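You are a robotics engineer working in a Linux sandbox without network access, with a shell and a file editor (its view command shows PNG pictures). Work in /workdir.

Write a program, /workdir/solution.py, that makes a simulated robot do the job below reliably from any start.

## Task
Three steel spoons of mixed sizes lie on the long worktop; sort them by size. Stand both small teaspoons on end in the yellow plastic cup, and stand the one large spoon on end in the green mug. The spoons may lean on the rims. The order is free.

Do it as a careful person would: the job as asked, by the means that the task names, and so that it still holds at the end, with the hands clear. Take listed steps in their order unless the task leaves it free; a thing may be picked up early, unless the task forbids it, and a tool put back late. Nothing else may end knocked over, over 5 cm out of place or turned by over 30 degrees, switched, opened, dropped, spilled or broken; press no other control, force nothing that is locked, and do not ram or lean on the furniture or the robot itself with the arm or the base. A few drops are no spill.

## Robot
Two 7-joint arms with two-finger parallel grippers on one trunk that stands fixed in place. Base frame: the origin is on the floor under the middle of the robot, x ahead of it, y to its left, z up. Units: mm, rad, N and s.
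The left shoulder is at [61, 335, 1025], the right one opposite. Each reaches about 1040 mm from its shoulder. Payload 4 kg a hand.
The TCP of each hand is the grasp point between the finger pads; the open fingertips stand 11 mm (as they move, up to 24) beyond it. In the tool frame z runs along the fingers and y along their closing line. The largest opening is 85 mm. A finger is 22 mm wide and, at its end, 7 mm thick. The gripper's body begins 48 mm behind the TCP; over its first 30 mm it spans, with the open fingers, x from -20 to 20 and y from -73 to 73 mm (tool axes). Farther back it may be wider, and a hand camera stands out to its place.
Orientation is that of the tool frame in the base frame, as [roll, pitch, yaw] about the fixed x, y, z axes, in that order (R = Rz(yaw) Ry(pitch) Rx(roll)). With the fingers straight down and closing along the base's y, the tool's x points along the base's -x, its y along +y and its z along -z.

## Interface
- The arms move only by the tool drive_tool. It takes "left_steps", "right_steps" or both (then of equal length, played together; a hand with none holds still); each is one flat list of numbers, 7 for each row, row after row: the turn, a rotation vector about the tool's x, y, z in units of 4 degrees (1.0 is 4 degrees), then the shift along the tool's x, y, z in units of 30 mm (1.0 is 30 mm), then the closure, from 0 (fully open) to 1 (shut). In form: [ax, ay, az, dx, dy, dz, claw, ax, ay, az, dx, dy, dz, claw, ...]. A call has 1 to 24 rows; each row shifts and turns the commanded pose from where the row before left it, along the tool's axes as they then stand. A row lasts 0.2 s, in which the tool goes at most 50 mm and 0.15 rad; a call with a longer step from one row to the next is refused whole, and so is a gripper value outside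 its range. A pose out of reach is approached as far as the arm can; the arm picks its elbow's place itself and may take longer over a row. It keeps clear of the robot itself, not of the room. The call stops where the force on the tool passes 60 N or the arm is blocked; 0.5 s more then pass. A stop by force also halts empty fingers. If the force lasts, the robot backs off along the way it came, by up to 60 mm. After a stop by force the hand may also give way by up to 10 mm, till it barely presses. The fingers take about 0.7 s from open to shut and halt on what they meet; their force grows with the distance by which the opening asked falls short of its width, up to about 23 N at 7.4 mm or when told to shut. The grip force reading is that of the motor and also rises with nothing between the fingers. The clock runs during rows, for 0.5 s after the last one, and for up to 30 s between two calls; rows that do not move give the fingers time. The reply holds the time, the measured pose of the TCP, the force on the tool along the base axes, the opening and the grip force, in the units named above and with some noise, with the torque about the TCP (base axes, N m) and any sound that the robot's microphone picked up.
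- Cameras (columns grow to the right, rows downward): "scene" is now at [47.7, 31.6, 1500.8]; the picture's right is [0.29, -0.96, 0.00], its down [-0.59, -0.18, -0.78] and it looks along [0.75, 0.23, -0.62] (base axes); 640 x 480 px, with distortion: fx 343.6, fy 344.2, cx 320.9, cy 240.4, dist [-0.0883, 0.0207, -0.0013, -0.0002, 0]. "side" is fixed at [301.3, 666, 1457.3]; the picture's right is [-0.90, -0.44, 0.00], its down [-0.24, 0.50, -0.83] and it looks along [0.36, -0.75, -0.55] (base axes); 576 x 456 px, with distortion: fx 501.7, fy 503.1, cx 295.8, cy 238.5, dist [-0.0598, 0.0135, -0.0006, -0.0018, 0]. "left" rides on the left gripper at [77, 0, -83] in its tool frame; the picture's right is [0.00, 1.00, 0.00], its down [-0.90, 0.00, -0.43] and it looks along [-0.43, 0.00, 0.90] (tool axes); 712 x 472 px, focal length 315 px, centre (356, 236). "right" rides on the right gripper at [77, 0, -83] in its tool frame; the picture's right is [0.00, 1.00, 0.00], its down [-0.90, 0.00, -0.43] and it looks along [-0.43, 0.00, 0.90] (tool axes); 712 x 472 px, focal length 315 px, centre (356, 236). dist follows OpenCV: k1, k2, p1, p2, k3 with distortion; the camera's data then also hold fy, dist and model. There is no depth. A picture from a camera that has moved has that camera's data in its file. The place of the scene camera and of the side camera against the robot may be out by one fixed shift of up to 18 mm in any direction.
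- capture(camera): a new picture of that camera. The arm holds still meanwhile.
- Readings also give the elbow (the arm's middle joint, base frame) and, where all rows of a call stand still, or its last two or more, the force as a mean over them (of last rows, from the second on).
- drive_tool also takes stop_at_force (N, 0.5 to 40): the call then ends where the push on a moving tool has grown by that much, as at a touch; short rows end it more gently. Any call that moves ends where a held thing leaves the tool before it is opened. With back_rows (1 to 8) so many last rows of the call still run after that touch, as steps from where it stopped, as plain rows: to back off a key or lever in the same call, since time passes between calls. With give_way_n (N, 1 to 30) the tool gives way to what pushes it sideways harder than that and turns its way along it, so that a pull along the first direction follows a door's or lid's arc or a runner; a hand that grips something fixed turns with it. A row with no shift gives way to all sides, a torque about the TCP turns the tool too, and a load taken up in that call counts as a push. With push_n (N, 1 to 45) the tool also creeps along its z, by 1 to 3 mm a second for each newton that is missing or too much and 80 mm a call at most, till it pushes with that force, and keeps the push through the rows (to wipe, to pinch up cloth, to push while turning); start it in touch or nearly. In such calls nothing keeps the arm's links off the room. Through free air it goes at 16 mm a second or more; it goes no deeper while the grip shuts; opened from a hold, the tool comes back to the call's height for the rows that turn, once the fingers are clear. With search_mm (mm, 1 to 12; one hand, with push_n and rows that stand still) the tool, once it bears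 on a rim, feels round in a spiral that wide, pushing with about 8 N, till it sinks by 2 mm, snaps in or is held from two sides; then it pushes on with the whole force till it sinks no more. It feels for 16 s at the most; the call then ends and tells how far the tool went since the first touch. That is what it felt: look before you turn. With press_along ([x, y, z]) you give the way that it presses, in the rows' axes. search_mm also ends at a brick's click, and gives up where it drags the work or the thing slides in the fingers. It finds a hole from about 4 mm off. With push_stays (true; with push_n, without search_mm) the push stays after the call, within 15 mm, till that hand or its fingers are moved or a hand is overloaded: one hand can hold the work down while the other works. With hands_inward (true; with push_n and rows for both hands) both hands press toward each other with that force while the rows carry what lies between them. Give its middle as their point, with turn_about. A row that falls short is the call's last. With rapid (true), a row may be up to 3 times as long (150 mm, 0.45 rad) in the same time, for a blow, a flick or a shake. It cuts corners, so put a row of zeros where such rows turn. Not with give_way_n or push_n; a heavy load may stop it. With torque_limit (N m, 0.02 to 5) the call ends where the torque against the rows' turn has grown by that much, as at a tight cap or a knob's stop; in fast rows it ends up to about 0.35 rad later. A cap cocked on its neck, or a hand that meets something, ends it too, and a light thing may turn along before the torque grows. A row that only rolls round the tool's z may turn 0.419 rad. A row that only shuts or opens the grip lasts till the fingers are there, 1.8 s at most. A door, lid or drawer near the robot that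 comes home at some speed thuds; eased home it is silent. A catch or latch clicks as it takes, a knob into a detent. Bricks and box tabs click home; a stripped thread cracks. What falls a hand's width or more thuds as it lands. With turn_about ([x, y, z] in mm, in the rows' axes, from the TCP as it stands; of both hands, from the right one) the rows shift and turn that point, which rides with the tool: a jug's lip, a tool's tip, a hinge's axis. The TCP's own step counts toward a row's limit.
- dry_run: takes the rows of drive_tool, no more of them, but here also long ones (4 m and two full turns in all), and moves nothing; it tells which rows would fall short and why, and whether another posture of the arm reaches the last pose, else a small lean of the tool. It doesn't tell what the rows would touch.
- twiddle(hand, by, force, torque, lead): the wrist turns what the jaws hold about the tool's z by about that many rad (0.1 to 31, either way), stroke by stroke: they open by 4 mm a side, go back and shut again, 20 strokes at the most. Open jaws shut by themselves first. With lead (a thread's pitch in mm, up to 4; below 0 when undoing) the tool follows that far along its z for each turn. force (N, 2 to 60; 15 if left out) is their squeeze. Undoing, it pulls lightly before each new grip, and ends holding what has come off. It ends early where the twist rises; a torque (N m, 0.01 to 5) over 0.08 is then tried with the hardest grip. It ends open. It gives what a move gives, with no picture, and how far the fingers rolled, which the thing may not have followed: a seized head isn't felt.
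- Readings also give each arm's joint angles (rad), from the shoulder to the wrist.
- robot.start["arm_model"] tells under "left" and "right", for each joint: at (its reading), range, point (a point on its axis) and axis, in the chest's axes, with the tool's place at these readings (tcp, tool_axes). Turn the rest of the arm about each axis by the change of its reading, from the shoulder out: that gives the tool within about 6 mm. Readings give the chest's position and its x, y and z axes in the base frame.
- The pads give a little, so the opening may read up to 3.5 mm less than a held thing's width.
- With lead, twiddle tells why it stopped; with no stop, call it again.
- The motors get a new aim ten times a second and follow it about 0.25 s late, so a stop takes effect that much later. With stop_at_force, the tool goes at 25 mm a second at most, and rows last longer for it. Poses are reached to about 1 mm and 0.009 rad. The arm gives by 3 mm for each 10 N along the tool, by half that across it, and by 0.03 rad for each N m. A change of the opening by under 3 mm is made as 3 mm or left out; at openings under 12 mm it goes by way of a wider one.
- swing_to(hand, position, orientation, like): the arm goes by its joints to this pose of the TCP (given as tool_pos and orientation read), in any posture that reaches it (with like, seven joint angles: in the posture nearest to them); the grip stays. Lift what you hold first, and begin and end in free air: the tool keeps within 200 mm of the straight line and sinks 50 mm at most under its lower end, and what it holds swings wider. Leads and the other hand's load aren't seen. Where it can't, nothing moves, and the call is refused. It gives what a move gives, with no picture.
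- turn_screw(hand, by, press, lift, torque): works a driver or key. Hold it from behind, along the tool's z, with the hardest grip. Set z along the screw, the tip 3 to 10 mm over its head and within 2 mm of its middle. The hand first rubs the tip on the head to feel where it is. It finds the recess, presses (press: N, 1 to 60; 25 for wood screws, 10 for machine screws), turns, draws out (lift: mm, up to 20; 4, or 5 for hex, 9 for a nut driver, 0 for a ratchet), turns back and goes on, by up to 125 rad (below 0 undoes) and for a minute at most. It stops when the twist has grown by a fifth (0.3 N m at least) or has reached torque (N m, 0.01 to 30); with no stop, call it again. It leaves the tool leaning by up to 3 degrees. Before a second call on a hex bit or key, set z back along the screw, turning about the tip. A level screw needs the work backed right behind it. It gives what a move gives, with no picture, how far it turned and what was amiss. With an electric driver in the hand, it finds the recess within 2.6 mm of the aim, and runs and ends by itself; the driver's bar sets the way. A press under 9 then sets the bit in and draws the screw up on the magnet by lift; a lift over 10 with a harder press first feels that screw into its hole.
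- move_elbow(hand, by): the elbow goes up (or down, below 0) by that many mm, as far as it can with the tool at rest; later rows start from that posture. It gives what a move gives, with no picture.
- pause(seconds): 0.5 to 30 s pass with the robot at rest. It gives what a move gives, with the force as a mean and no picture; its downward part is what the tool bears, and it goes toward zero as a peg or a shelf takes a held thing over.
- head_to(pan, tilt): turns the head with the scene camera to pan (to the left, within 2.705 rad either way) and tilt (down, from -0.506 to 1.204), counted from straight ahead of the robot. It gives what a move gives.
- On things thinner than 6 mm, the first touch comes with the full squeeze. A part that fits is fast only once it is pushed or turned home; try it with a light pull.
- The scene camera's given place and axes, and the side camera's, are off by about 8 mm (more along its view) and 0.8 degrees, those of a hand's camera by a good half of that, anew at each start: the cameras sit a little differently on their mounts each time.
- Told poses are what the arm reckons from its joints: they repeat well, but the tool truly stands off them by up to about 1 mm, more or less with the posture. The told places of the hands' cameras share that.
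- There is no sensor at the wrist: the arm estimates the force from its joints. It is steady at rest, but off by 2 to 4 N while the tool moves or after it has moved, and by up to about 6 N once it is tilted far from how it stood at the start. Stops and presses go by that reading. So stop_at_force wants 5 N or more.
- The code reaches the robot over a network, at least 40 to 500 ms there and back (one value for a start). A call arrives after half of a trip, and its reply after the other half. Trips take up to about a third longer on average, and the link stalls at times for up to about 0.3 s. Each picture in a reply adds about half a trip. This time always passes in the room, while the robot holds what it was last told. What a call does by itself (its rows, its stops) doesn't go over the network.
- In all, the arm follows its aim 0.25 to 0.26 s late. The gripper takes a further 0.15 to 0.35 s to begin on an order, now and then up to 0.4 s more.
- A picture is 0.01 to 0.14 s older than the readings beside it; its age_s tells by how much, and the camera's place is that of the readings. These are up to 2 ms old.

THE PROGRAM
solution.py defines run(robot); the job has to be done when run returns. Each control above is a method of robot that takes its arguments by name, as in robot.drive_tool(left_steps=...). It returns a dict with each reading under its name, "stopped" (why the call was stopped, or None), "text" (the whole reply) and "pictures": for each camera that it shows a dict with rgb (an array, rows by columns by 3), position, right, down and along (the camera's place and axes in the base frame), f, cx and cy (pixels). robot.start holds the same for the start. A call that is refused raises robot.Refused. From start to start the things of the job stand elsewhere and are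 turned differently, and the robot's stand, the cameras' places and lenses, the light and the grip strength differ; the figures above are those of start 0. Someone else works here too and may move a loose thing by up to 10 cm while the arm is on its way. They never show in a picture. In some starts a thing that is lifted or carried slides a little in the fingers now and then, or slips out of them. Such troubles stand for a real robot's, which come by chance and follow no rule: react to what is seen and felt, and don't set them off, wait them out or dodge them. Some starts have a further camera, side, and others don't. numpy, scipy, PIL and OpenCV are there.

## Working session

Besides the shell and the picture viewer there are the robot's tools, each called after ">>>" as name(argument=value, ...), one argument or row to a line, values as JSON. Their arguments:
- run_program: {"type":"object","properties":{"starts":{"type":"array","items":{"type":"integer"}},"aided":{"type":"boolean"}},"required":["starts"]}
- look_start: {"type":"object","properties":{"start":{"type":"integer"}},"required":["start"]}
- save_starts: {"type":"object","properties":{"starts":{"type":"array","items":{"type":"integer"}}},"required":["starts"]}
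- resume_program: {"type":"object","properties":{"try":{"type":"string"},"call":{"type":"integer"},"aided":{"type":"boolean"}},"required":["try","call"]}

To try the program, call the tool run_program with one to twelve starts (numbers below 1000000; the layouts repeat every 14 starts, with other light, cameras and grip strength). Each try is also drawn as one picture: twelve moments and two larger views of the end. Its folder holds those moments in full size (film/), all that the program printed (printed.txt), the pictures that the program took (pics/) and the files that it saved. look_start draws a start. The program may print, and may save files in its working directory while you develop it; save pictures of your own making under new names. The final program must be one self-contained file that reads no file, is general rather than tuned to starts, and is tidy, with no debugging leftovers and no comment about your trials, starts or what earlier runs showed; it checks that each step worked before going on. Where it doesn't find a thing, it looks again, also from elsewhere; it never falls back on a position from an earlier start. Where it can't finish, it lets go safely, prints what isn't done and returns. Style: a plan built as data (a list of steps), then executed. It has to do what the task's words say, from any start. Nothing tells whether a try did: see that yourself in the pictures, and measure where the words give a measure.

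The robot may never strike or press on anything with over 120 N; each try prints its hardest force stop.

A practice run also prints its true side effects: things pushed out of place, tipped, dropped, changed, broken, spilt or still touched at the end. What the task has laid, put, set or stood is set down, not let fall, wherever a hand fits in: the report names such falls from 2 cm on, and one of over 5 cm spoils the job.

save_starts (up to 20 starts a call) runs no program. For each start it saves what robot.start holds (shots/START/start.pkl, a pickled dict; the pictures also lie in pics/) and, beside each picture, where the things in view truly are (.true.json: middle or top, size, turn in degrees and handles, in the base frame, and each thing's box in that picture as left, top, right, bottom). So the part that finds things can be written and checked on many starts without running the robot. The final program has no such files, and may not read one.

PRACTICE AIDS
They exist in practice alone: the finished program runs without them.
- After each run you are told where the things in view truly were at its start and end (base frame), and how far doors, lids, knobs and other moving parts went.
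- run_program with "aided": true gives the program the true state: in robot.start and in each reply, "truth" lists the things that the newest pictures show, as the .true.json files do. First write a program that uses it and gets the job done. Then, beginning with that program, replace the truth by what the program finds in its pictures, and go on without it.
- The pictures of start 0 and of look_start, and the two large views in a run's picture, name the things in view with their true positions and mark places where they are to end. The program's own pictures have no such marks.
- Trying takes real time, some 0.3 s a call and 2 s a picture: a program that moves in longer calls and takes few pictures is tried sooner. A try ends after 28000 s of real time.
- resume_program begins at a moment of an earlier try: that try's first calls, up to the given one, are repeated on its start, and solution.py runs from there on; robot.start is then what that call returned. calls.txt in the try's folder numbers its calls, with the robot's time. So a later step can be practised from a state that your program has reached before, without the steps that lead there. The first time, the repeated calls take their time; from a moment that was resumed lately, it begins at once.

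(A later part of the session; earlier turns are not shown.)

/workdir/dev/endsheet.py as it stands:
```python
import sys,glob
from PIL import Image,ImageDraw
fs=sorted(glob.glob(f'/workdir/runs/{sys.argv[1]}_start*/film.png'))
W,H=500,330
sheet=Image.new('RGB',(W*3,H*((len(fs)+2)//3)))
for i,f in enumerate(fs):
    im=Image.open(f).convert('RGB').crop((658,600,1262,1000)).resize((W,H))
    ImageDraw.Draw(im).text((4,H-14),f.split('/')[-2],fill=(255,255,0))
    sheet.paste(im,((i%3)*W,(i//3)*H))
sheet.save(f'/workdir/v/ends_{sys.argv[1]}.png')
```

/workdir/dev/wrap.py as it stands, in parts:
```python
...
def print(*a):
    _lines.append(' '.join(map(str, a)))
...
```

View /workdir/v/ends_018.png

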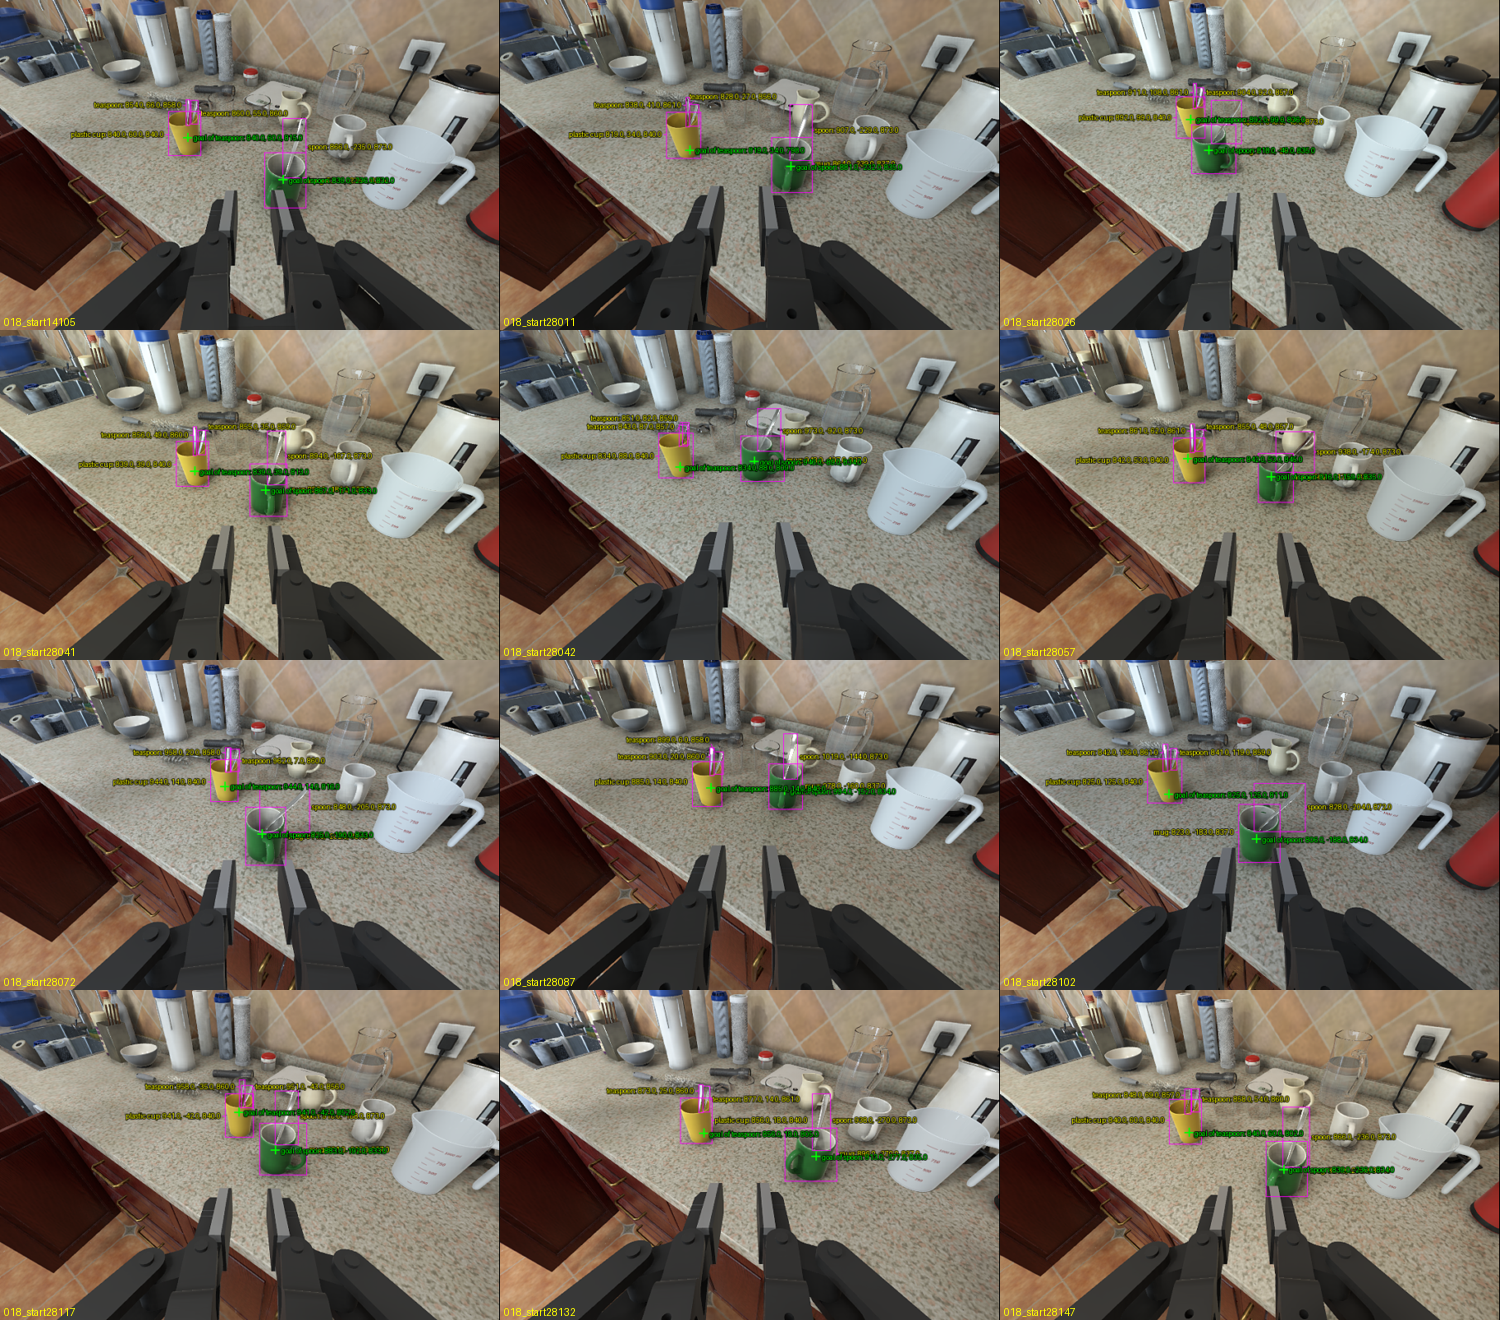

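>>> run_program(
  starts=[42008,42023,42038,42053,42068,42083,42084,42099,42114,42129,42144,42159],
)

```text
start 42008: the program ran to its end; ended at 1043 s after 340 calls; force stops 0; side effects: none; picture: runs/019_start42008/film.png
truly, at the start (base frame, mm): teaspoon middle [696.0, 367.0, 797.0], turned -99.0 degrees; plastic cup middle [807.0, 49.0, 840.0], turned -4.0 degrees; spoon middle [730.0, -101.0, 799.0], turned -81.0 degrees; mug middle [880.0, -240.0, 837.0], turned 179.0 degrees; teaspoon middle [716.0, -311.0, 797.0], turned 157.0 degrees
truly, at the end (base frame, mm): teaspoon middle [824.0, 42.0, 859.0], turned 151.0 degrees; plastic cup middle [807.0, 49.0, 840.0], turned -4.0 degrees; spoon middle [924.0, -237.0, 873.0], turned -176.0 degrees; mug middle [880.0, -240.0, 837.0], turned 179.0 degrees; teaspoon middle [815.0, 65.0, 858.0], turned -141.0 degrees
truly, parts that move: top drawer slides from 0 (shut) to 400 (open) mm: 0 at the start, 0 to 0 on the way, 0 at the end; middle drawer slides from 0 (shut) to 400 (open) mm: 0 at the start, 0 to 0 on the way, 0 at the end; filter cupboard door turns from 0 (shut) to 88 (open) degrees: 0 at the start, 0 to 0 on the way, 0 at the end; kettle switch turns from 0 (shut) to 14 (open) degrees: 0 at the start, 0 to 0 on the way, 0 at the end; corner cupboard door turns from 0 (shut) to 80 (open) degrees: 0 at the start, 0 to 0 on the way, 0 at the end; kitchen scale tare button slides from 0 (shut) to 2 (open) mm: -0 at the start, -0 to -0 on the way, -0 at the end; kettle lid turns from 0 (shut) to 82 (open) degrees: -0 at the start, -0 to -0 on the way, -0 at the end
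Trying again with a teaspoon: the spoon is not where it was.
Trying again with a teaspoon: the spoon slipped out.
Trying again with a teaspoon: the spoon is not where it was.
Trying again with a large spoon: the spoon slipped out.
Done: 2 of 2 teaspoon(s) in the yellow cup.
Done: 1 of 1 large spoon(s) in the green mug.

start 42023: the program ran to its end; ended at 365 s after 134 calls; force stops 0; side effects: none; picture: runs/019_start42023/film.png
truly, at the start (base frame, mm): teaspoon middle [750.0, 378.0, 797.0], turned -119.0 degrees; plastic cup middle [824.0, 83.0, 840.0], turned -61.0 degrees; spoon middle [692.0, 108.0, 799.0], turned -70.0 degrees; mug middle [862.0, -115.0, 837.0], turned 16.0 degrees; teaspoon middle [684.0, -226.0, 797.0], turned -41.0 degrees
truly, at the end (base frame, mm): teaspoon middle [839.0, 77.0, 859.0], turned 161.0 degrees; plastic cup middle [824.0, 83.0, 840.0], turned -61.0 degrees; spoon middle [867.0, -135.0, 872.0], turned 147.0 degrees; mug middle [862.0, -115.0, 837.0], turned 16.0 degrees; teaspoon middle [842.0, 93.0, 861.0], turned -149.0 degrees
truly, parts that move: filter cupboard door turns from 0 (shut) to 88 (open) degrees: 0 at the start, 0 to 0 on the way, 0 at the end; top drawer slides from 0 (shut) to 400 (open) mm: 0 at the start, 0 to 0 on the way, 0 at the end; kitchen scale tare button slides from 0 (shut) to 2 (open) mm: -0 at the start, -0 to -0 on the way, -0 at the end; middle drawer slides from 0 (shut) to 400 (open) mm: 0 at the start, 0 to 0 on the way, 0 at the end; kettle switch turns from 0 (shut) to 14 (open) degrees: 0 at the start, 0 to 0 on the way, 0 at the end; kettle lid turns from 0 (shut) to 82 (open) degrees: -0 at the start, -0 to -0 on the way, -0 at the end
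Done: 2 of 2 teaspoon(s) in the yellow cup.
Done: 1 of 1 large spoon(s) in the green mug.

start 42038: the program ran to its end; ended at 1023 s after 354 calls; force stops 0; side effects: none; picture: runs/019_start42038/film.png
truly, at the start (base frame, mm): teaspoon middle [731.0, 289.0, 797.0], turned 176.0 degrees; plastic cup middle [813.0, 129.0, 840.0], turned -114.0 degrees; spoon middle [720.0, 70.0, 799.0], turned -90.0 degrees; mug middle [921.0, -10.0, 837.0], turned 74.0 degrees; teaspoon middle [640.0, -32.0, 797.0], turned -88.0 degrees
truly, at the end (base frame, mm): teaspoon middle [832.0, 125.0, 860.0], turned 162.0 degrees; plastic cup middle [813.0, 129.0, 840.0], turned -114.0 degrees; spoon middle [942.0, -33.0, 873.0], turned 168.0 degrees; mug middle [921.0, -10.0, 837.0], turned 75.0 degrees; teaspoon middle [829.0, 129.0, 859.0], turned -178.0 degrees
truly, parts that move: filter cupboard door turns from 0 (shut) to 88 (open) degrees: 0 at the start, 0 to 0 on the way, 0 at the end; top drawer slides from 0 (shut) to 400 (open) mm: 0 at the start, 0 to 0 on the way, 0 at the end; middle drawer slides from 0 (shut) to 400 (open) mm: 0 at the start, 0 to 0 on the way, 0 at the end; kitchen scale tare button slides from 0 (shut) to 2 (open) mm: -0 at the start, -0 to -0 on the way, -0 at the end
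Trying again with a teaspoon: the spoon slipped out.
Trying again with a teaspoon: the spoon slipped out.
Trying again with a teaspoon: the spoon slipped out.
Trying again with a teaspoon: the spoon slipped out.
Done: 2 of 2 teaspoon(s) in the yellow cup.
Done: 1 of 1 large spoon(s) in the green mug.

start 42053: the program ran to its end; ended at 544 s after 181 calls; force stops 0; side effects: none; picture: runs/019_start42053/film.png
truly, at the start (base frame, mm): teaspoon middle [695.0, 146.0, 797.0], turned 155.0 degrees; plastic cup middle [819.0, 34.0, 840.0], turned -102.0 degrees; spoon middle [696.0, -51.0, 799.0], turned 93.0 degrees; mug middle [864.0, -239.0, 837.0], turned -158.0 degrees; teaspoon middle [699.0, -345.0, 797.0], turned -162.0 degrees
truly, at the end (base frame, mm): teaspoon middle [832.0, 29.0, 858.0], turned 168.0 degrees; plastic cup middle [819.0, 34.0, 840.0], turned -102.0 degrees; spoon middle [908.0, -230.0, 873.0], turned -179.0 degrees; mug middle [864.0, -239.0, 837.0], turned -157.0 degrees; teaspoon middle [838.0, 42.0, 861.0], turned -157.0 degrees
truly, parts that move: top drawer slides from 0 (shut) to 400 (open) mm: 0 at the start, 0 to 0 on the way, 0 at the end; filter cupboard door turns from 0 (shut) to 88 (open) degrees: 0 at the start, 0 to 0 on the way, 0 at the end; corner cupboard door turns from 0 (shut) to 80 (open) degrees: 0 at the start, 0 to 0 on the way, 0 at the end; kettle switch turns from 0 (shut) to 14 (open) degrees: 0 at the start, 0 to 0 on the way, 0 at the end; middle drawer slides from 0 (shut) to 400 (open) mm: 0 at the start, 0 to 0 on the way, 0 at the end; kitchen scale tare button slides from 0 (shut) to 2 (open) mm: -0 at the start, -0 to -0 on the way, -0 at the end; kettle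 lid turns from 0 (shut) to 82 (open) degrees: -0 at the start, -0 to -0 on the way, -0 at the end
Trying again with a teaspoon: the spoon is not where it was.
Done: 2 of 2 teaspoon(s) in the yellow cup.
Done: 1 of 1 large spoon(s) in the green mug.

start 42068: the program ran to its end; ended at 422 s after 152 calls; force stops 0; side effects: none; picture: runs/019_start42068/film.png
truly, at the start (base frame, mm): teaspoon middle [707.0, 356.0, 797.0], turned 153.0 degrees; plastic cup middle [892.0, 99.0, 840.0], turned 158.0 degrees; spoon middle [695.0, 78.0, 799.0], turned -29.0 degrees; mug middle [817.0, -58.0, 837.0], turned -93.0 degrees; teaspoon middle [718.0, -240.0, 797.0], turned 166.0 degrees
truly, at the end (base frame, mm): teaspoon middle [906.0, 94.0, 858.0], turned 168.0 degrees; plastic cup middle [892.0, 99.0, 840.0], turned 158.0 degrees; spoon middle [850.0, -56.0, 881.0], turned 153.0 degrees; mug middle [817.0, -58.0, 837.0], turned -93.0 degrees; teaspoon middle [910.0, 108.0, 860.0], turned -155.0 degrees
truly, parts that move: filter cupboard door turns from 0 (shut) to 88 (open) degrees: 0 at the start, 0 to 0 on the way, 0 at the end; kettle switch turns from 0 (shut) to 14 (open) degrees: 0 at the start, 0 to 0 on the way, 0 at the end; corner cupboard door turns from 0 (shut) to 80 (open) degrees: 0 at the start, 0 to 0 on the way, 0 at the end; top drawer slides from 0 (shut) to 400 (open) mm: 0 at the start, 0 to 0 on the way, 0 at the end; kitchen scale tare button slides from 0 (shut) to 2 (open) mm: -0 at the start, -0 to -0 on the way, -0 at the end; middle drawer slides from 0 (shut) to 400 (open) mm: 0 at the start, 0 to 0 on the way, 0 at the end
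Done: 2 of 2 teaspoon(s) in the yellow cup.
Done: 1 of 1 large spoon(s) in the green mug.

start 42083: the program ran to its end; ended at 423 s after 152 calls; force stops 0; side effects: none; picture: runs/019_start42083/film.png
truly, at the start (base frame, mm): teaspoon middle [750.0, 375.0, 797.0], turned -131.0 degrees; plastic cup middle [839.0, 39.0, 840.0], turned -70.0 degrees; spoon middle [742.0, 43.0, 799.0], turned 97.0 degrees; mug middle [853.0, -182.0, 837.0], turned -142.0 degrees; teaspoon middle [697.0, -410.0, 797.0], turned -38.0 degrees
truly, at the end (base frame, mm): teaspoon middle [853.0, 33.0, 858.0], turned 161.0 degrees; plastic cup middle [839.0, 39.0, 840.0], turned -70.0 degrees; spoon middle [893.0, -169.0, 872.0], turned -175.0 degrees; mug middle [853.0, -182.0, 837.0], turned -141.0 degrees; teaspoon middle [856.0, 49.0, 860.0], turned -155.0 degrees
truly, parts that move: corner cupboard door turns from 0 (shut) to 80 (open) degrees: 0 at the start, 0 to 0 on the way, 0 at the end; kitchen scale tare button slides from 0 (shut) to 2 (open) mm: -0 at the start, -0 to -0 on the way, -0 at the end; top drawer slides from 0 (shut) to 400 (open) mm: 0 at the start, 0 to 0 on the way, 0 at the end; middle drawer slides from 0 (shut) to 400 (open) mm: 0 at the start, 0 to 0 on the way, 0 at the end; filter cupboard door turns from 0 (shut) to 88 (open) degrees: 0 at the start, 0 to 0 on the way, 0 at the end; kettle lid turns from 0 (shut) to 82 (open) degrees: -0 at the start, -0 to -0 on the way, -0 at the end
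Done: 2 of 2 teaspoon(s) in the yellow cup.
Done: 1 of 1 large spoon(s) in the green mug.

start 42084: the program ran to its end; ended at 485 s after 194 calls; force stops 0; side effects: none; picture: runs/019_start42084/film.png
truly, at the start (base frame, mm): teaspoon middle [731.0, 241.0, 797.0], turned -124.0 degrees; plastic cup middle [834.0, 88.0, 840.0], turned -143.0 degrees; spoon middle [720.0, 20.0, 799.0], turned -90.0 degrees; mug middle [949.0, -107.0, 837.0], turned -82.0 degrees; teaspoon middle [650.0, -63.0, 797.0], turned -99.0 degrees
truly, at the end (base frame, mm): teaspoon middle [845.0, 83.0, 858.0], turned 164.0 degrees; plastic cup middle [834.0, 88.0, 840.0], turned -143.0 degrees; spoon middle [972.0, -93.0, 872.0], turned 171.0 degrees; mug middle [948.0, -107.0, 837.0], turned -82.0 degrees; teaspoon middle [850.0, 83.0, 859.0], turned 165.0 degrees
truly, parts that move: filter cupboard door turns from 0 (shut) to 88 (open) degrees: 0 at the start, 0 to 0 on the way, 0 at the end; top drawer slides from 0 (shut) to 400 (open) mm: 0 at the start, 0 to 0 on the way, 0 at the end; middle drawer slides from 0 (shut) to 400 (open) mm: 0 at the start, 0 to 0 on the way, 0 at the end
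Trying again with a large spoon: the green mug cannot be reached.
Done: 2 of 2 teaspoon(s) in the yellow cup.
Done: 1 of 1 large spoon(s) in the green mug.

start 42099: the program ran to its end; ended at 863 s after 290 calls; force stops 0; side effects: none; picture: runs/019_start42099/film.png
truly, at the start (base frame, mm): teaspoon middle [703.0, 197.0, 797.0], turned 149.0 degrees; plastic cup middle [842.0, 53.0, 840.0], turned -168.0 degrees; spoon middle [752.0, -24.0, 799.0], turned -98.0 degrees; mug middle [902.0, -170.0, 837.0], turned -142.0 degrees; teaspoon middle [691.0, -363.0, 797.0], turned 42.0 degrees
truly, at the end (base frame, mm): teaspoon middle [856.0, 49.0, 857.0], turned 170.0 degrees; plastic cup middle [842.0, 53.0, 840.0], turned -168.0 degrees; spoon middle [942.0, -151.0, 873.0], turned -172.0 degrees; mug middle [902.0, -170.0, 837.0], turned -142.0 degrees; teaspoon middle [859.0, 64.0, 861.0], turned -154.0 degrees
truly, parts that move: corner cupboard door turns from 0 (shut) to 80 (open) degrees: 0 at the start, 0 to 0 on the way, 0 at the end; filter cupboard door turns from 0 (shut) to 88 (open) degrees: 0 at the start, 0 to 0 on the way, 0 at the end; top drawer slides from 0 (shut) to 400 (open) mm: 0 at the start, 0 to 0 on the way, 0 at the end; kitchen scale tare button slides from 0 (shut) to 2 (open) mm: -0 at the start, -0 to -0 on the way, -0 at the end; middle drawer slides from 0 (shut) to 400 (open) mm: 0 at the start, 0 to 0 on the way, 0 at the end; kettle lid turns from 0 (shut) to 82 (open) degrees: -0 at the start, -0 to -0 on the way, -0 at the end
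Trying again with a teaspoon: the spoon slipped out.
Trying again with a teaspoon: the spoon is not where it was.
Trying again with a teaspoon: the spoon slipped out.
Trying again with a large spoon: the spoon slipped out.
Done: 2 of 2 teaspoon(s) in the yellow cup.
Done: 1 of 1 large spoon(s) in the green mug.

start 42114: the program ran to its end; ended at 957 s after 331 calls; force stops 0; side effects: none; picture: runs/019_start42114/film.png
truly, at the start (base frame, mm): teaspoon middle [786.0, 224.0, 797.0], turned -81.0 degrees; plastic cup middle [944.0, 14.0, 840.0], turned 75.0 degrees; spoon middle [770.0, 20.0, 799.0], turned -90.0 degrees; mug middle [811.0, -202.0, 837.0], turned -139.0 degrees; teaspoon middle [690.0, -75.0, 797.0], turned 94.0 degrees
truly, at the end (base frame, mm): teaspoon middle [940.0, 24.0, 857.0], turned -118.0 degrees; plastic cup middle [942.0, 11.0, 840.0], turned 75.0 degrees; spoon middle [851.0, -197.0, 872.0], turned 164.0 degrees; mug middle [811.0, -202.0, 837.0], turned -139.0 degrees; teaspoon middle [946.0, 25.0, 857.0], turned -128.0 degrees
truly, parts that move: top drawer slides from 0 (shut) to 400 (open) mm: 0 at the start, 0 to 0 on the way, 0 at the end; middle drawer slides from 0 (shut) to 400 (open) mm: 0 at the start, 0 to 0 on the way, 0 at the end; filter cupboard door turns from 0 (shut) to 88 (open) degrees: 0 at the start, 0 to 0 on the way, 0 at the end; kitchen scale tare button slides from 0 (shut) to 2 (open) mm: -0 at the start, -0 to -0 on the way, -0 at the end; kettle lid turns from 0 (shut) to 82 (open) degrees: -0 at the start, -0 to -0 on the way, -0 at the end; kettle switch turns from 0 (shut) to 14 (open) degrees: 0 at the start, 0 to 0 on the way, 0 at the end
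Trying again with a teaspoon: the spoon slipped out.
Trying again with a teaspoon: the spoon slipped out.
Trying again with a teaspoon: the spoon slipped out.
Trying again with a teaspoon: the left arm fell short.
Done: 2 of 2 teaspoon(s) in the yellow cup.
Done: 1 of 1 large spoon(s) in the green mug.

start 42129: the program ran to its end; ended at 327 s after 116 calls; force stops 0; side effects: none; picture: runs/019_start42129/film.png
truly, at the start (base frame, mm): teaspoon middle [737.0, 180.0, 797.0], turned -16.0 degrees; plastic cup middle [885.0, 14.0, 840.0], turned -6.0 degrees; spoon middle [767.0, -127.0, 799.0], turned 52.0 degrees; mug middle [978.0, -160.0, 837.0], turned -156.0 degrees; teaspoon middle [711.0, -323.0, 797.0], turned -49.0 degrees
truly, at the end (base frame, mm): teaspoon middle [904.0, 6.0, 861.0], turned 155.0 degrees; plastic cup middle [885.0, 14.0, 840.0], turned -6.0 degrees; spoon middle [1020.0, -146.0, 873.0], turned -166.0 degrees; mug middle [978.0, -160.0, 837.0], turned -156.0 degrees; teaspoon middle [901.0, 20.0, 859.0], turned -159.0 degrees
truly, parts that move: top drawer slides from 0 (shut) to 400 (open) mm: 0 at the start, 0 to 0 on the way, 0 at the end; kitchen scale tare button slides from 0 (shut) to 2 (open) mm: -0 at the start, -0 to -0 on the way, -0 at the end; filter cupboard door turns from 0 (shut) to 88 (open) degrees: 0 at the start, 0 to 0 on the way, 0 at the end; kettle lid turns from 0 (shut) to 82 (open) degrees: -0 at the start, -0 to -0 on the way, -0 at the end
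Done: 2 of 2 teaspoon(s) in the yellow cup.
Done: 1 of 1 large spoon(s) in the green mug.

start 42144: the program ran to its end; ended at 359 s after 135 calls; force stops 0; side effects: none; picture: runs/019_start42144/film.png
truly, at the start (base frame, mm): teaspoon middle [730.0, 437.0, 797.0], turned -63.0 degrees; plastic cup middle [825.0, 125.0, 840.0], turned 44.0 degrees; spoon middle [709.0, 84.0, 799.0], turned -88.0 degrees; mug middle [823.0, -183.0, 837.0], turned 17.0 degrees; teaspoon middle [709.0, -318.0, 797.0], turned 106.0 degrees
truly, at the end (base frame, mm): teaspoon middle [846.0, 120.0, 861.0], turned 164.0 degrees; plastic cup middle [825.0, 125.0, 840.0], turned 44.0 degrees; spoon middle [829.0, -202.0, 873.0], turned 145.0 degrees; mug middle [823.0, -183.0, 837.0], turned 17.0 degrees; teaspoon middle [840.0, 136.0, 860.0], turned -146.0 degrees
truly, parts that move: top drawer slides from 0 (shut) to 400 (open) mm: 0 at the start, 0 to 0 on the way, 0 at the end; middle drawer slides from 0 (shut) to 400 (open) mm: 0 at the start, 0 to 0 on the way, 0 at the end; kitchen scale tare button slides from 0 (shut) to 2 (open) mm: -0 at the start, -0 to -0 on the way, -0 at the end; kettle switch turns from 0 (shut) to 14 (open) degrees: 0 at the start, 0 to 0 on the way, 0 at the end; corner cupboard door turns from 0 (shut) to 80 (open) degrees: 0 at the start, 0 to 0 on the way, 0 at the end; filter cupboard door turns from 0 (shut) to 88 (open) degrees: 0 at the start, 0 to 0 on the way, 0 at the end; kettle lid turns from 0 (shut) to 82 (open) degrees: -0 at the start, -0 to -0 on the way, -0 at the end
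Done: 2 of 2 teaspoon(s) in the yellow cup.
Done: 1 of 1 large spoon(s) in the green mug.

start 42159: the program ran to its end; ended at 433 s after 150 calls; force stops 0; side effects: none; picture: runs/019_start42159/film.png
truly, at the start (base frame, mm): teaspoon middle [773.0, 146.0, 797.0], turned 126.0 degrees; plastic cup middle [941.0, -42.0, 840.0], turned -172.0 degrees; spoon middle [755.0, -92.0, 799.0], turned 77.0 degrees; mug middle [881.0, -210.0, 837.0], turned -96.0 degrees; teaspoon middle [756.0, -420.0, 797.0], turned -95.0 degrees
truly, at the end (base frame, mm): teaspoon middle [954.0, -50.0, 857.0], turned -175.0 degrees; plastic cup middle [941.0, -42.0, 840.0], turned -172.0 degrees; spoon middle [909.0, -188.0, 872.0], turned -169.0 degrees; mug middle [881.0, -210.0, 837.0], turned -96.0 degrees; teaspoon middle [960.0, -34.0, 861.0], turned -163.0 degrees
truly, parts that move: corner cupboard door turns from 0 (shut) to 80 (open) degrees: 0 at the start, 0 to 0 on the way, 0 at the end; filter cupboard door turns from 0 (shut) to 88 (open) degrees: 0 at the start, 0 to 0 on the way, 0 at the end; top drawer slides from 0 (shut) to 400 (open) mm: 0 at the start, 0 to 0 on the way, 0 at the end; middle drawer slides from 0 (shut) to 400 (open) mm: 0 at the start, 0 to 0 on the way, 0 at the end
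Trying again with a teaspoon: the spoon slipped out.
Done: 2 of 2 teaspoon(s) in the yellow cup.
Done: 1 of 1 large spoon(s) in the green mug.
```

```bash
cd /workdir && cmp solution.py /tmp/solution_v6.py && cmp solution.py runs/019_start42114/solution.py && echo same && python dev/endsheet.py 019; for k in "slipped out" "not where it was" "fell short" "cannot be reached"; do echo "$k: $(cat runs/01[89]_*/printed.txt | grep -c "$k") times in $(grep -l "$k" runs/01[89]_*/printed.txt | wc -l) tries"; done; cat runs/01[89]_*/printed.txt | cut -d: -f1 | sort | uniq -c; grep -n "#" solution.py | grep -v -- "-----" | cut -c1-140; grep -c "open(\|DEBUG\|truth\|sleep" solution.py
python - <<'E'
import glob
from PIL import Image, ImageDraw
fs=sorted(glob.glob('/workdir/runs/019_start42114/pics/*.png'))
print(' '.join(f.split('/')[-1][:-4] for f in fs))
sheet=Image.new('RGB',(712*2,472*2))
for i,f in enumerate([fs[-8],fs[-7],fs[-3],fs[-2]]): sheet.paste(Image.open(f),((i%2)*712,(i//2)*472))
sheet.save('/workdir/v/s42114.png')
E
```

```text
same
slipped out: 15 times in 6 tries
not where it was: 9 times in 8 tries
fell short: 1 times in 1 tries
cannot be reached: 1 times in 1 tries
     48 Done
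      4 Trying again with a large spoon
     22 Trying again with a teaspoon
329:# The shape of a spoon that lies bowl up, in fractions of its length from the handle's end.
336:# Scores from which a shape is worth a finer fit, counts where a spoon is expected, and counts anywhere.
699:# Balls that cover a hand at the pick opening: x, y, z in the tool frame, and the radius. Fingers first.
708:# Stations of the left hand (x, y, z, azimuth, tilt); the right hand's are their mirror images.
881:# Where the fingers' rear corner meets the handle, as a fraction of the spoon's length.
1198:    # A check of the worktop; whatever still lies there gets a second turn.
0
000_left 000_right 000_scene 000_side 007_left 009_left 012_left 015_left 018_left 021_right 023_right 026_right 029_right 032_right 033_right 039_left 042_left 047_left 057_left 059_left 061_left 064_left 067_left 070_right 072_right 074_right 077_right 080_right 081_left 086_right 090_right 094_right 099_left 101_left 104_left 109_left 114_left 117_left 127_left 130_right 135_left 138_left 143_left 151_left 153_left 155_left 158_left 160_left 163_right 165_right 167_right 169_right 172_right 177_left 180_left 189_left 193_right 197_left 201_left 205_left 213_left 215_left 217_left 219_left 221_left 224_right 226_right 228_right 230_right 232_right 233_right 238_left 241_left 245_left 248_right 250_left 251_right 254_right 261_left 263_left 266_left 268_left 270_left 272_right 274_right 276_right 279_right 281_right 284_left 286_left 288_left 290_left 292_left 294_left 296_left 298_right 300_right 302_right 304_right 307_right 309_right 311_right 312_right 317_right 320_right 329_right 332_right 336_left 339_left 344_left 348_right 350_right 353_right 357_right 359_left 361_left 364_left 366_left 368_left 370_right 372_right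 374_right 376_right 379_right
```

View /workdir/v/ends_019.png

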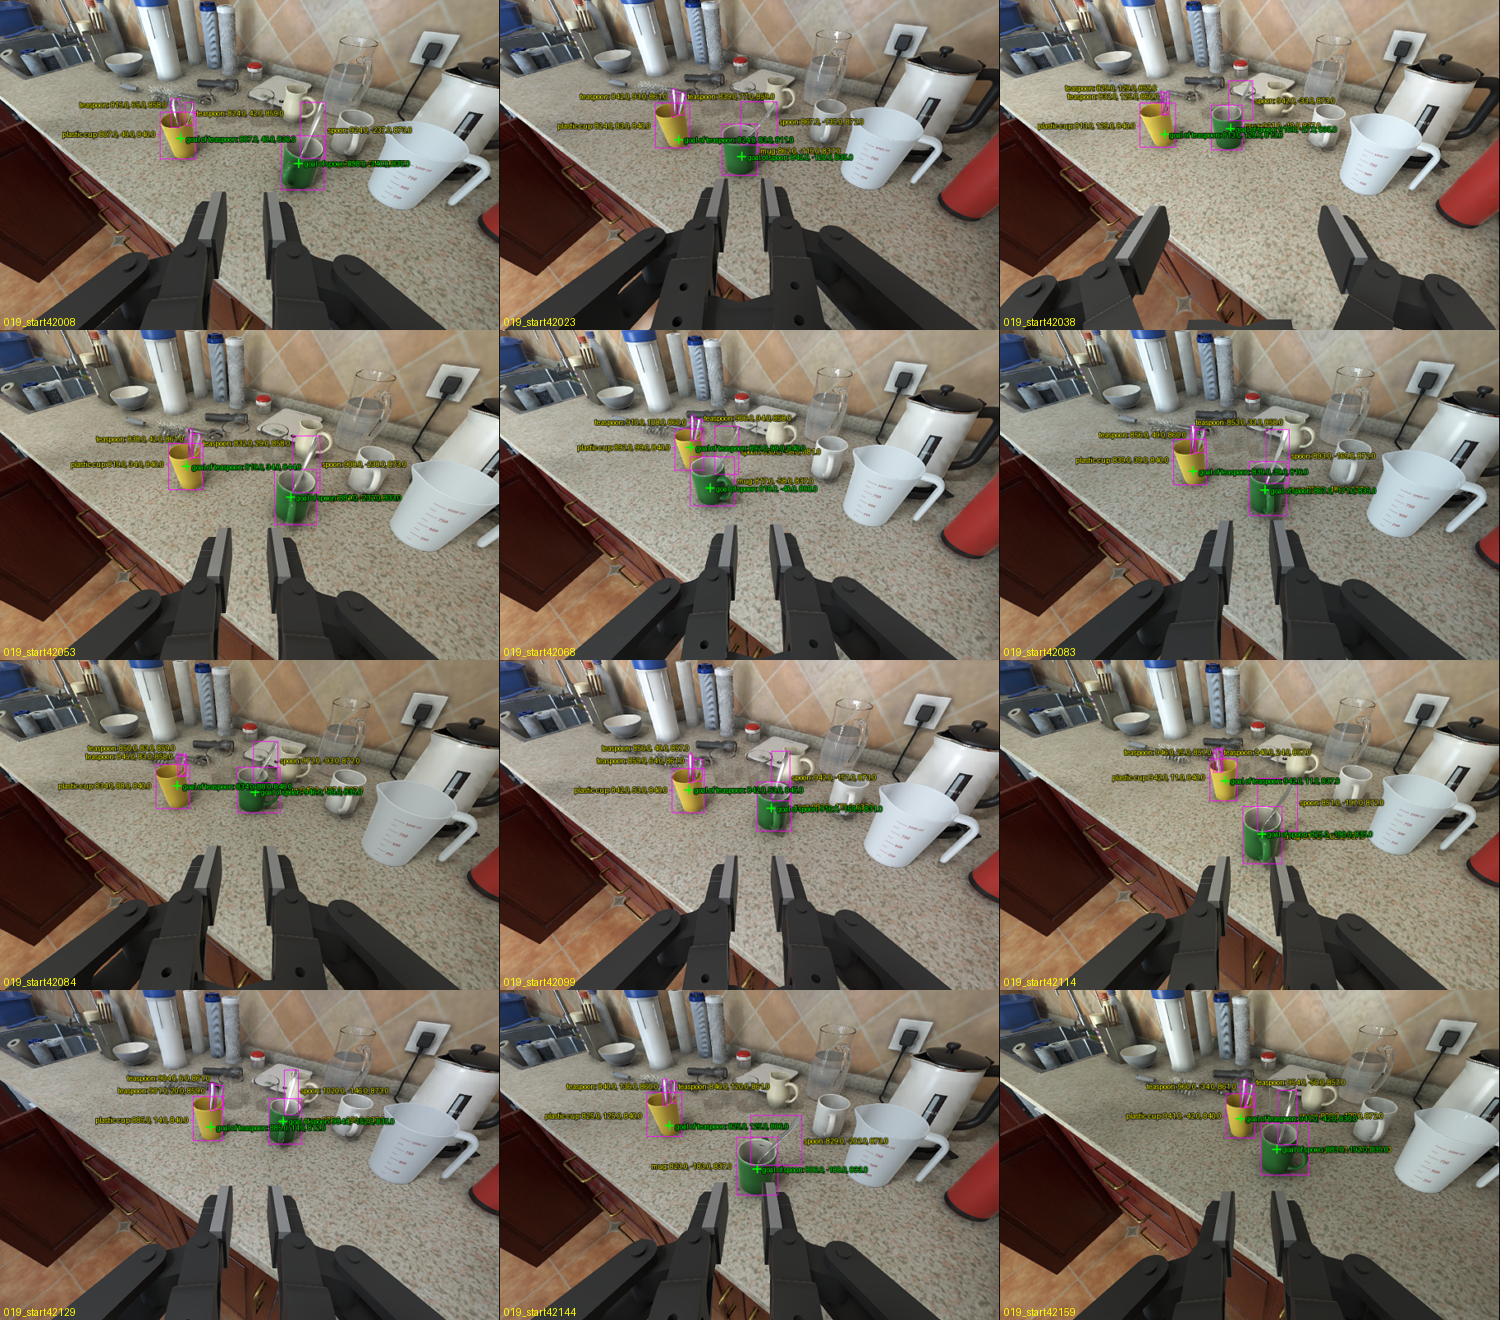

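View /workdir/v/s42114.png

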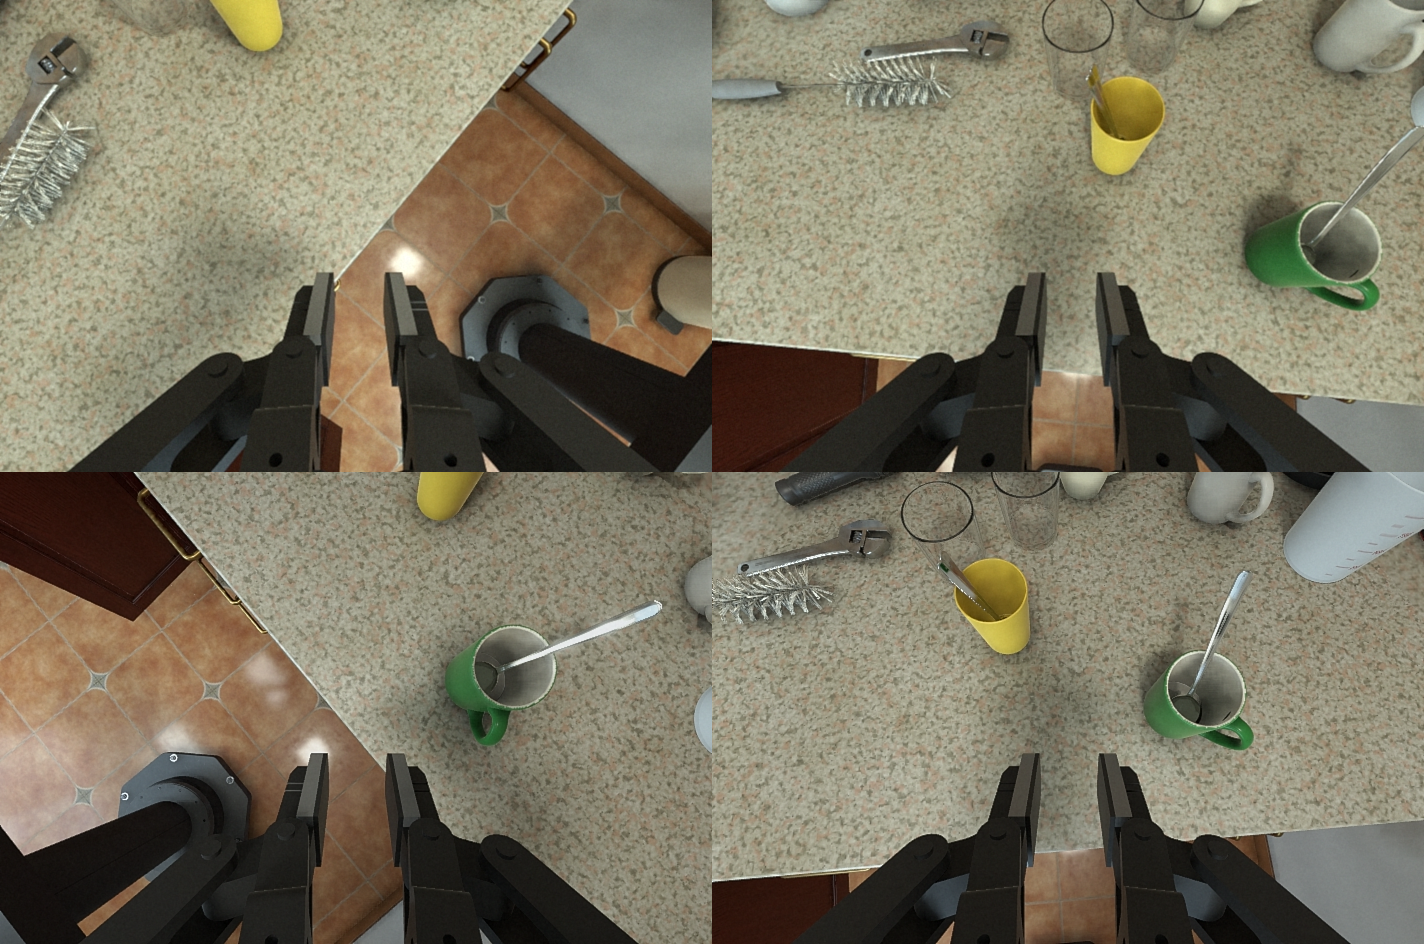

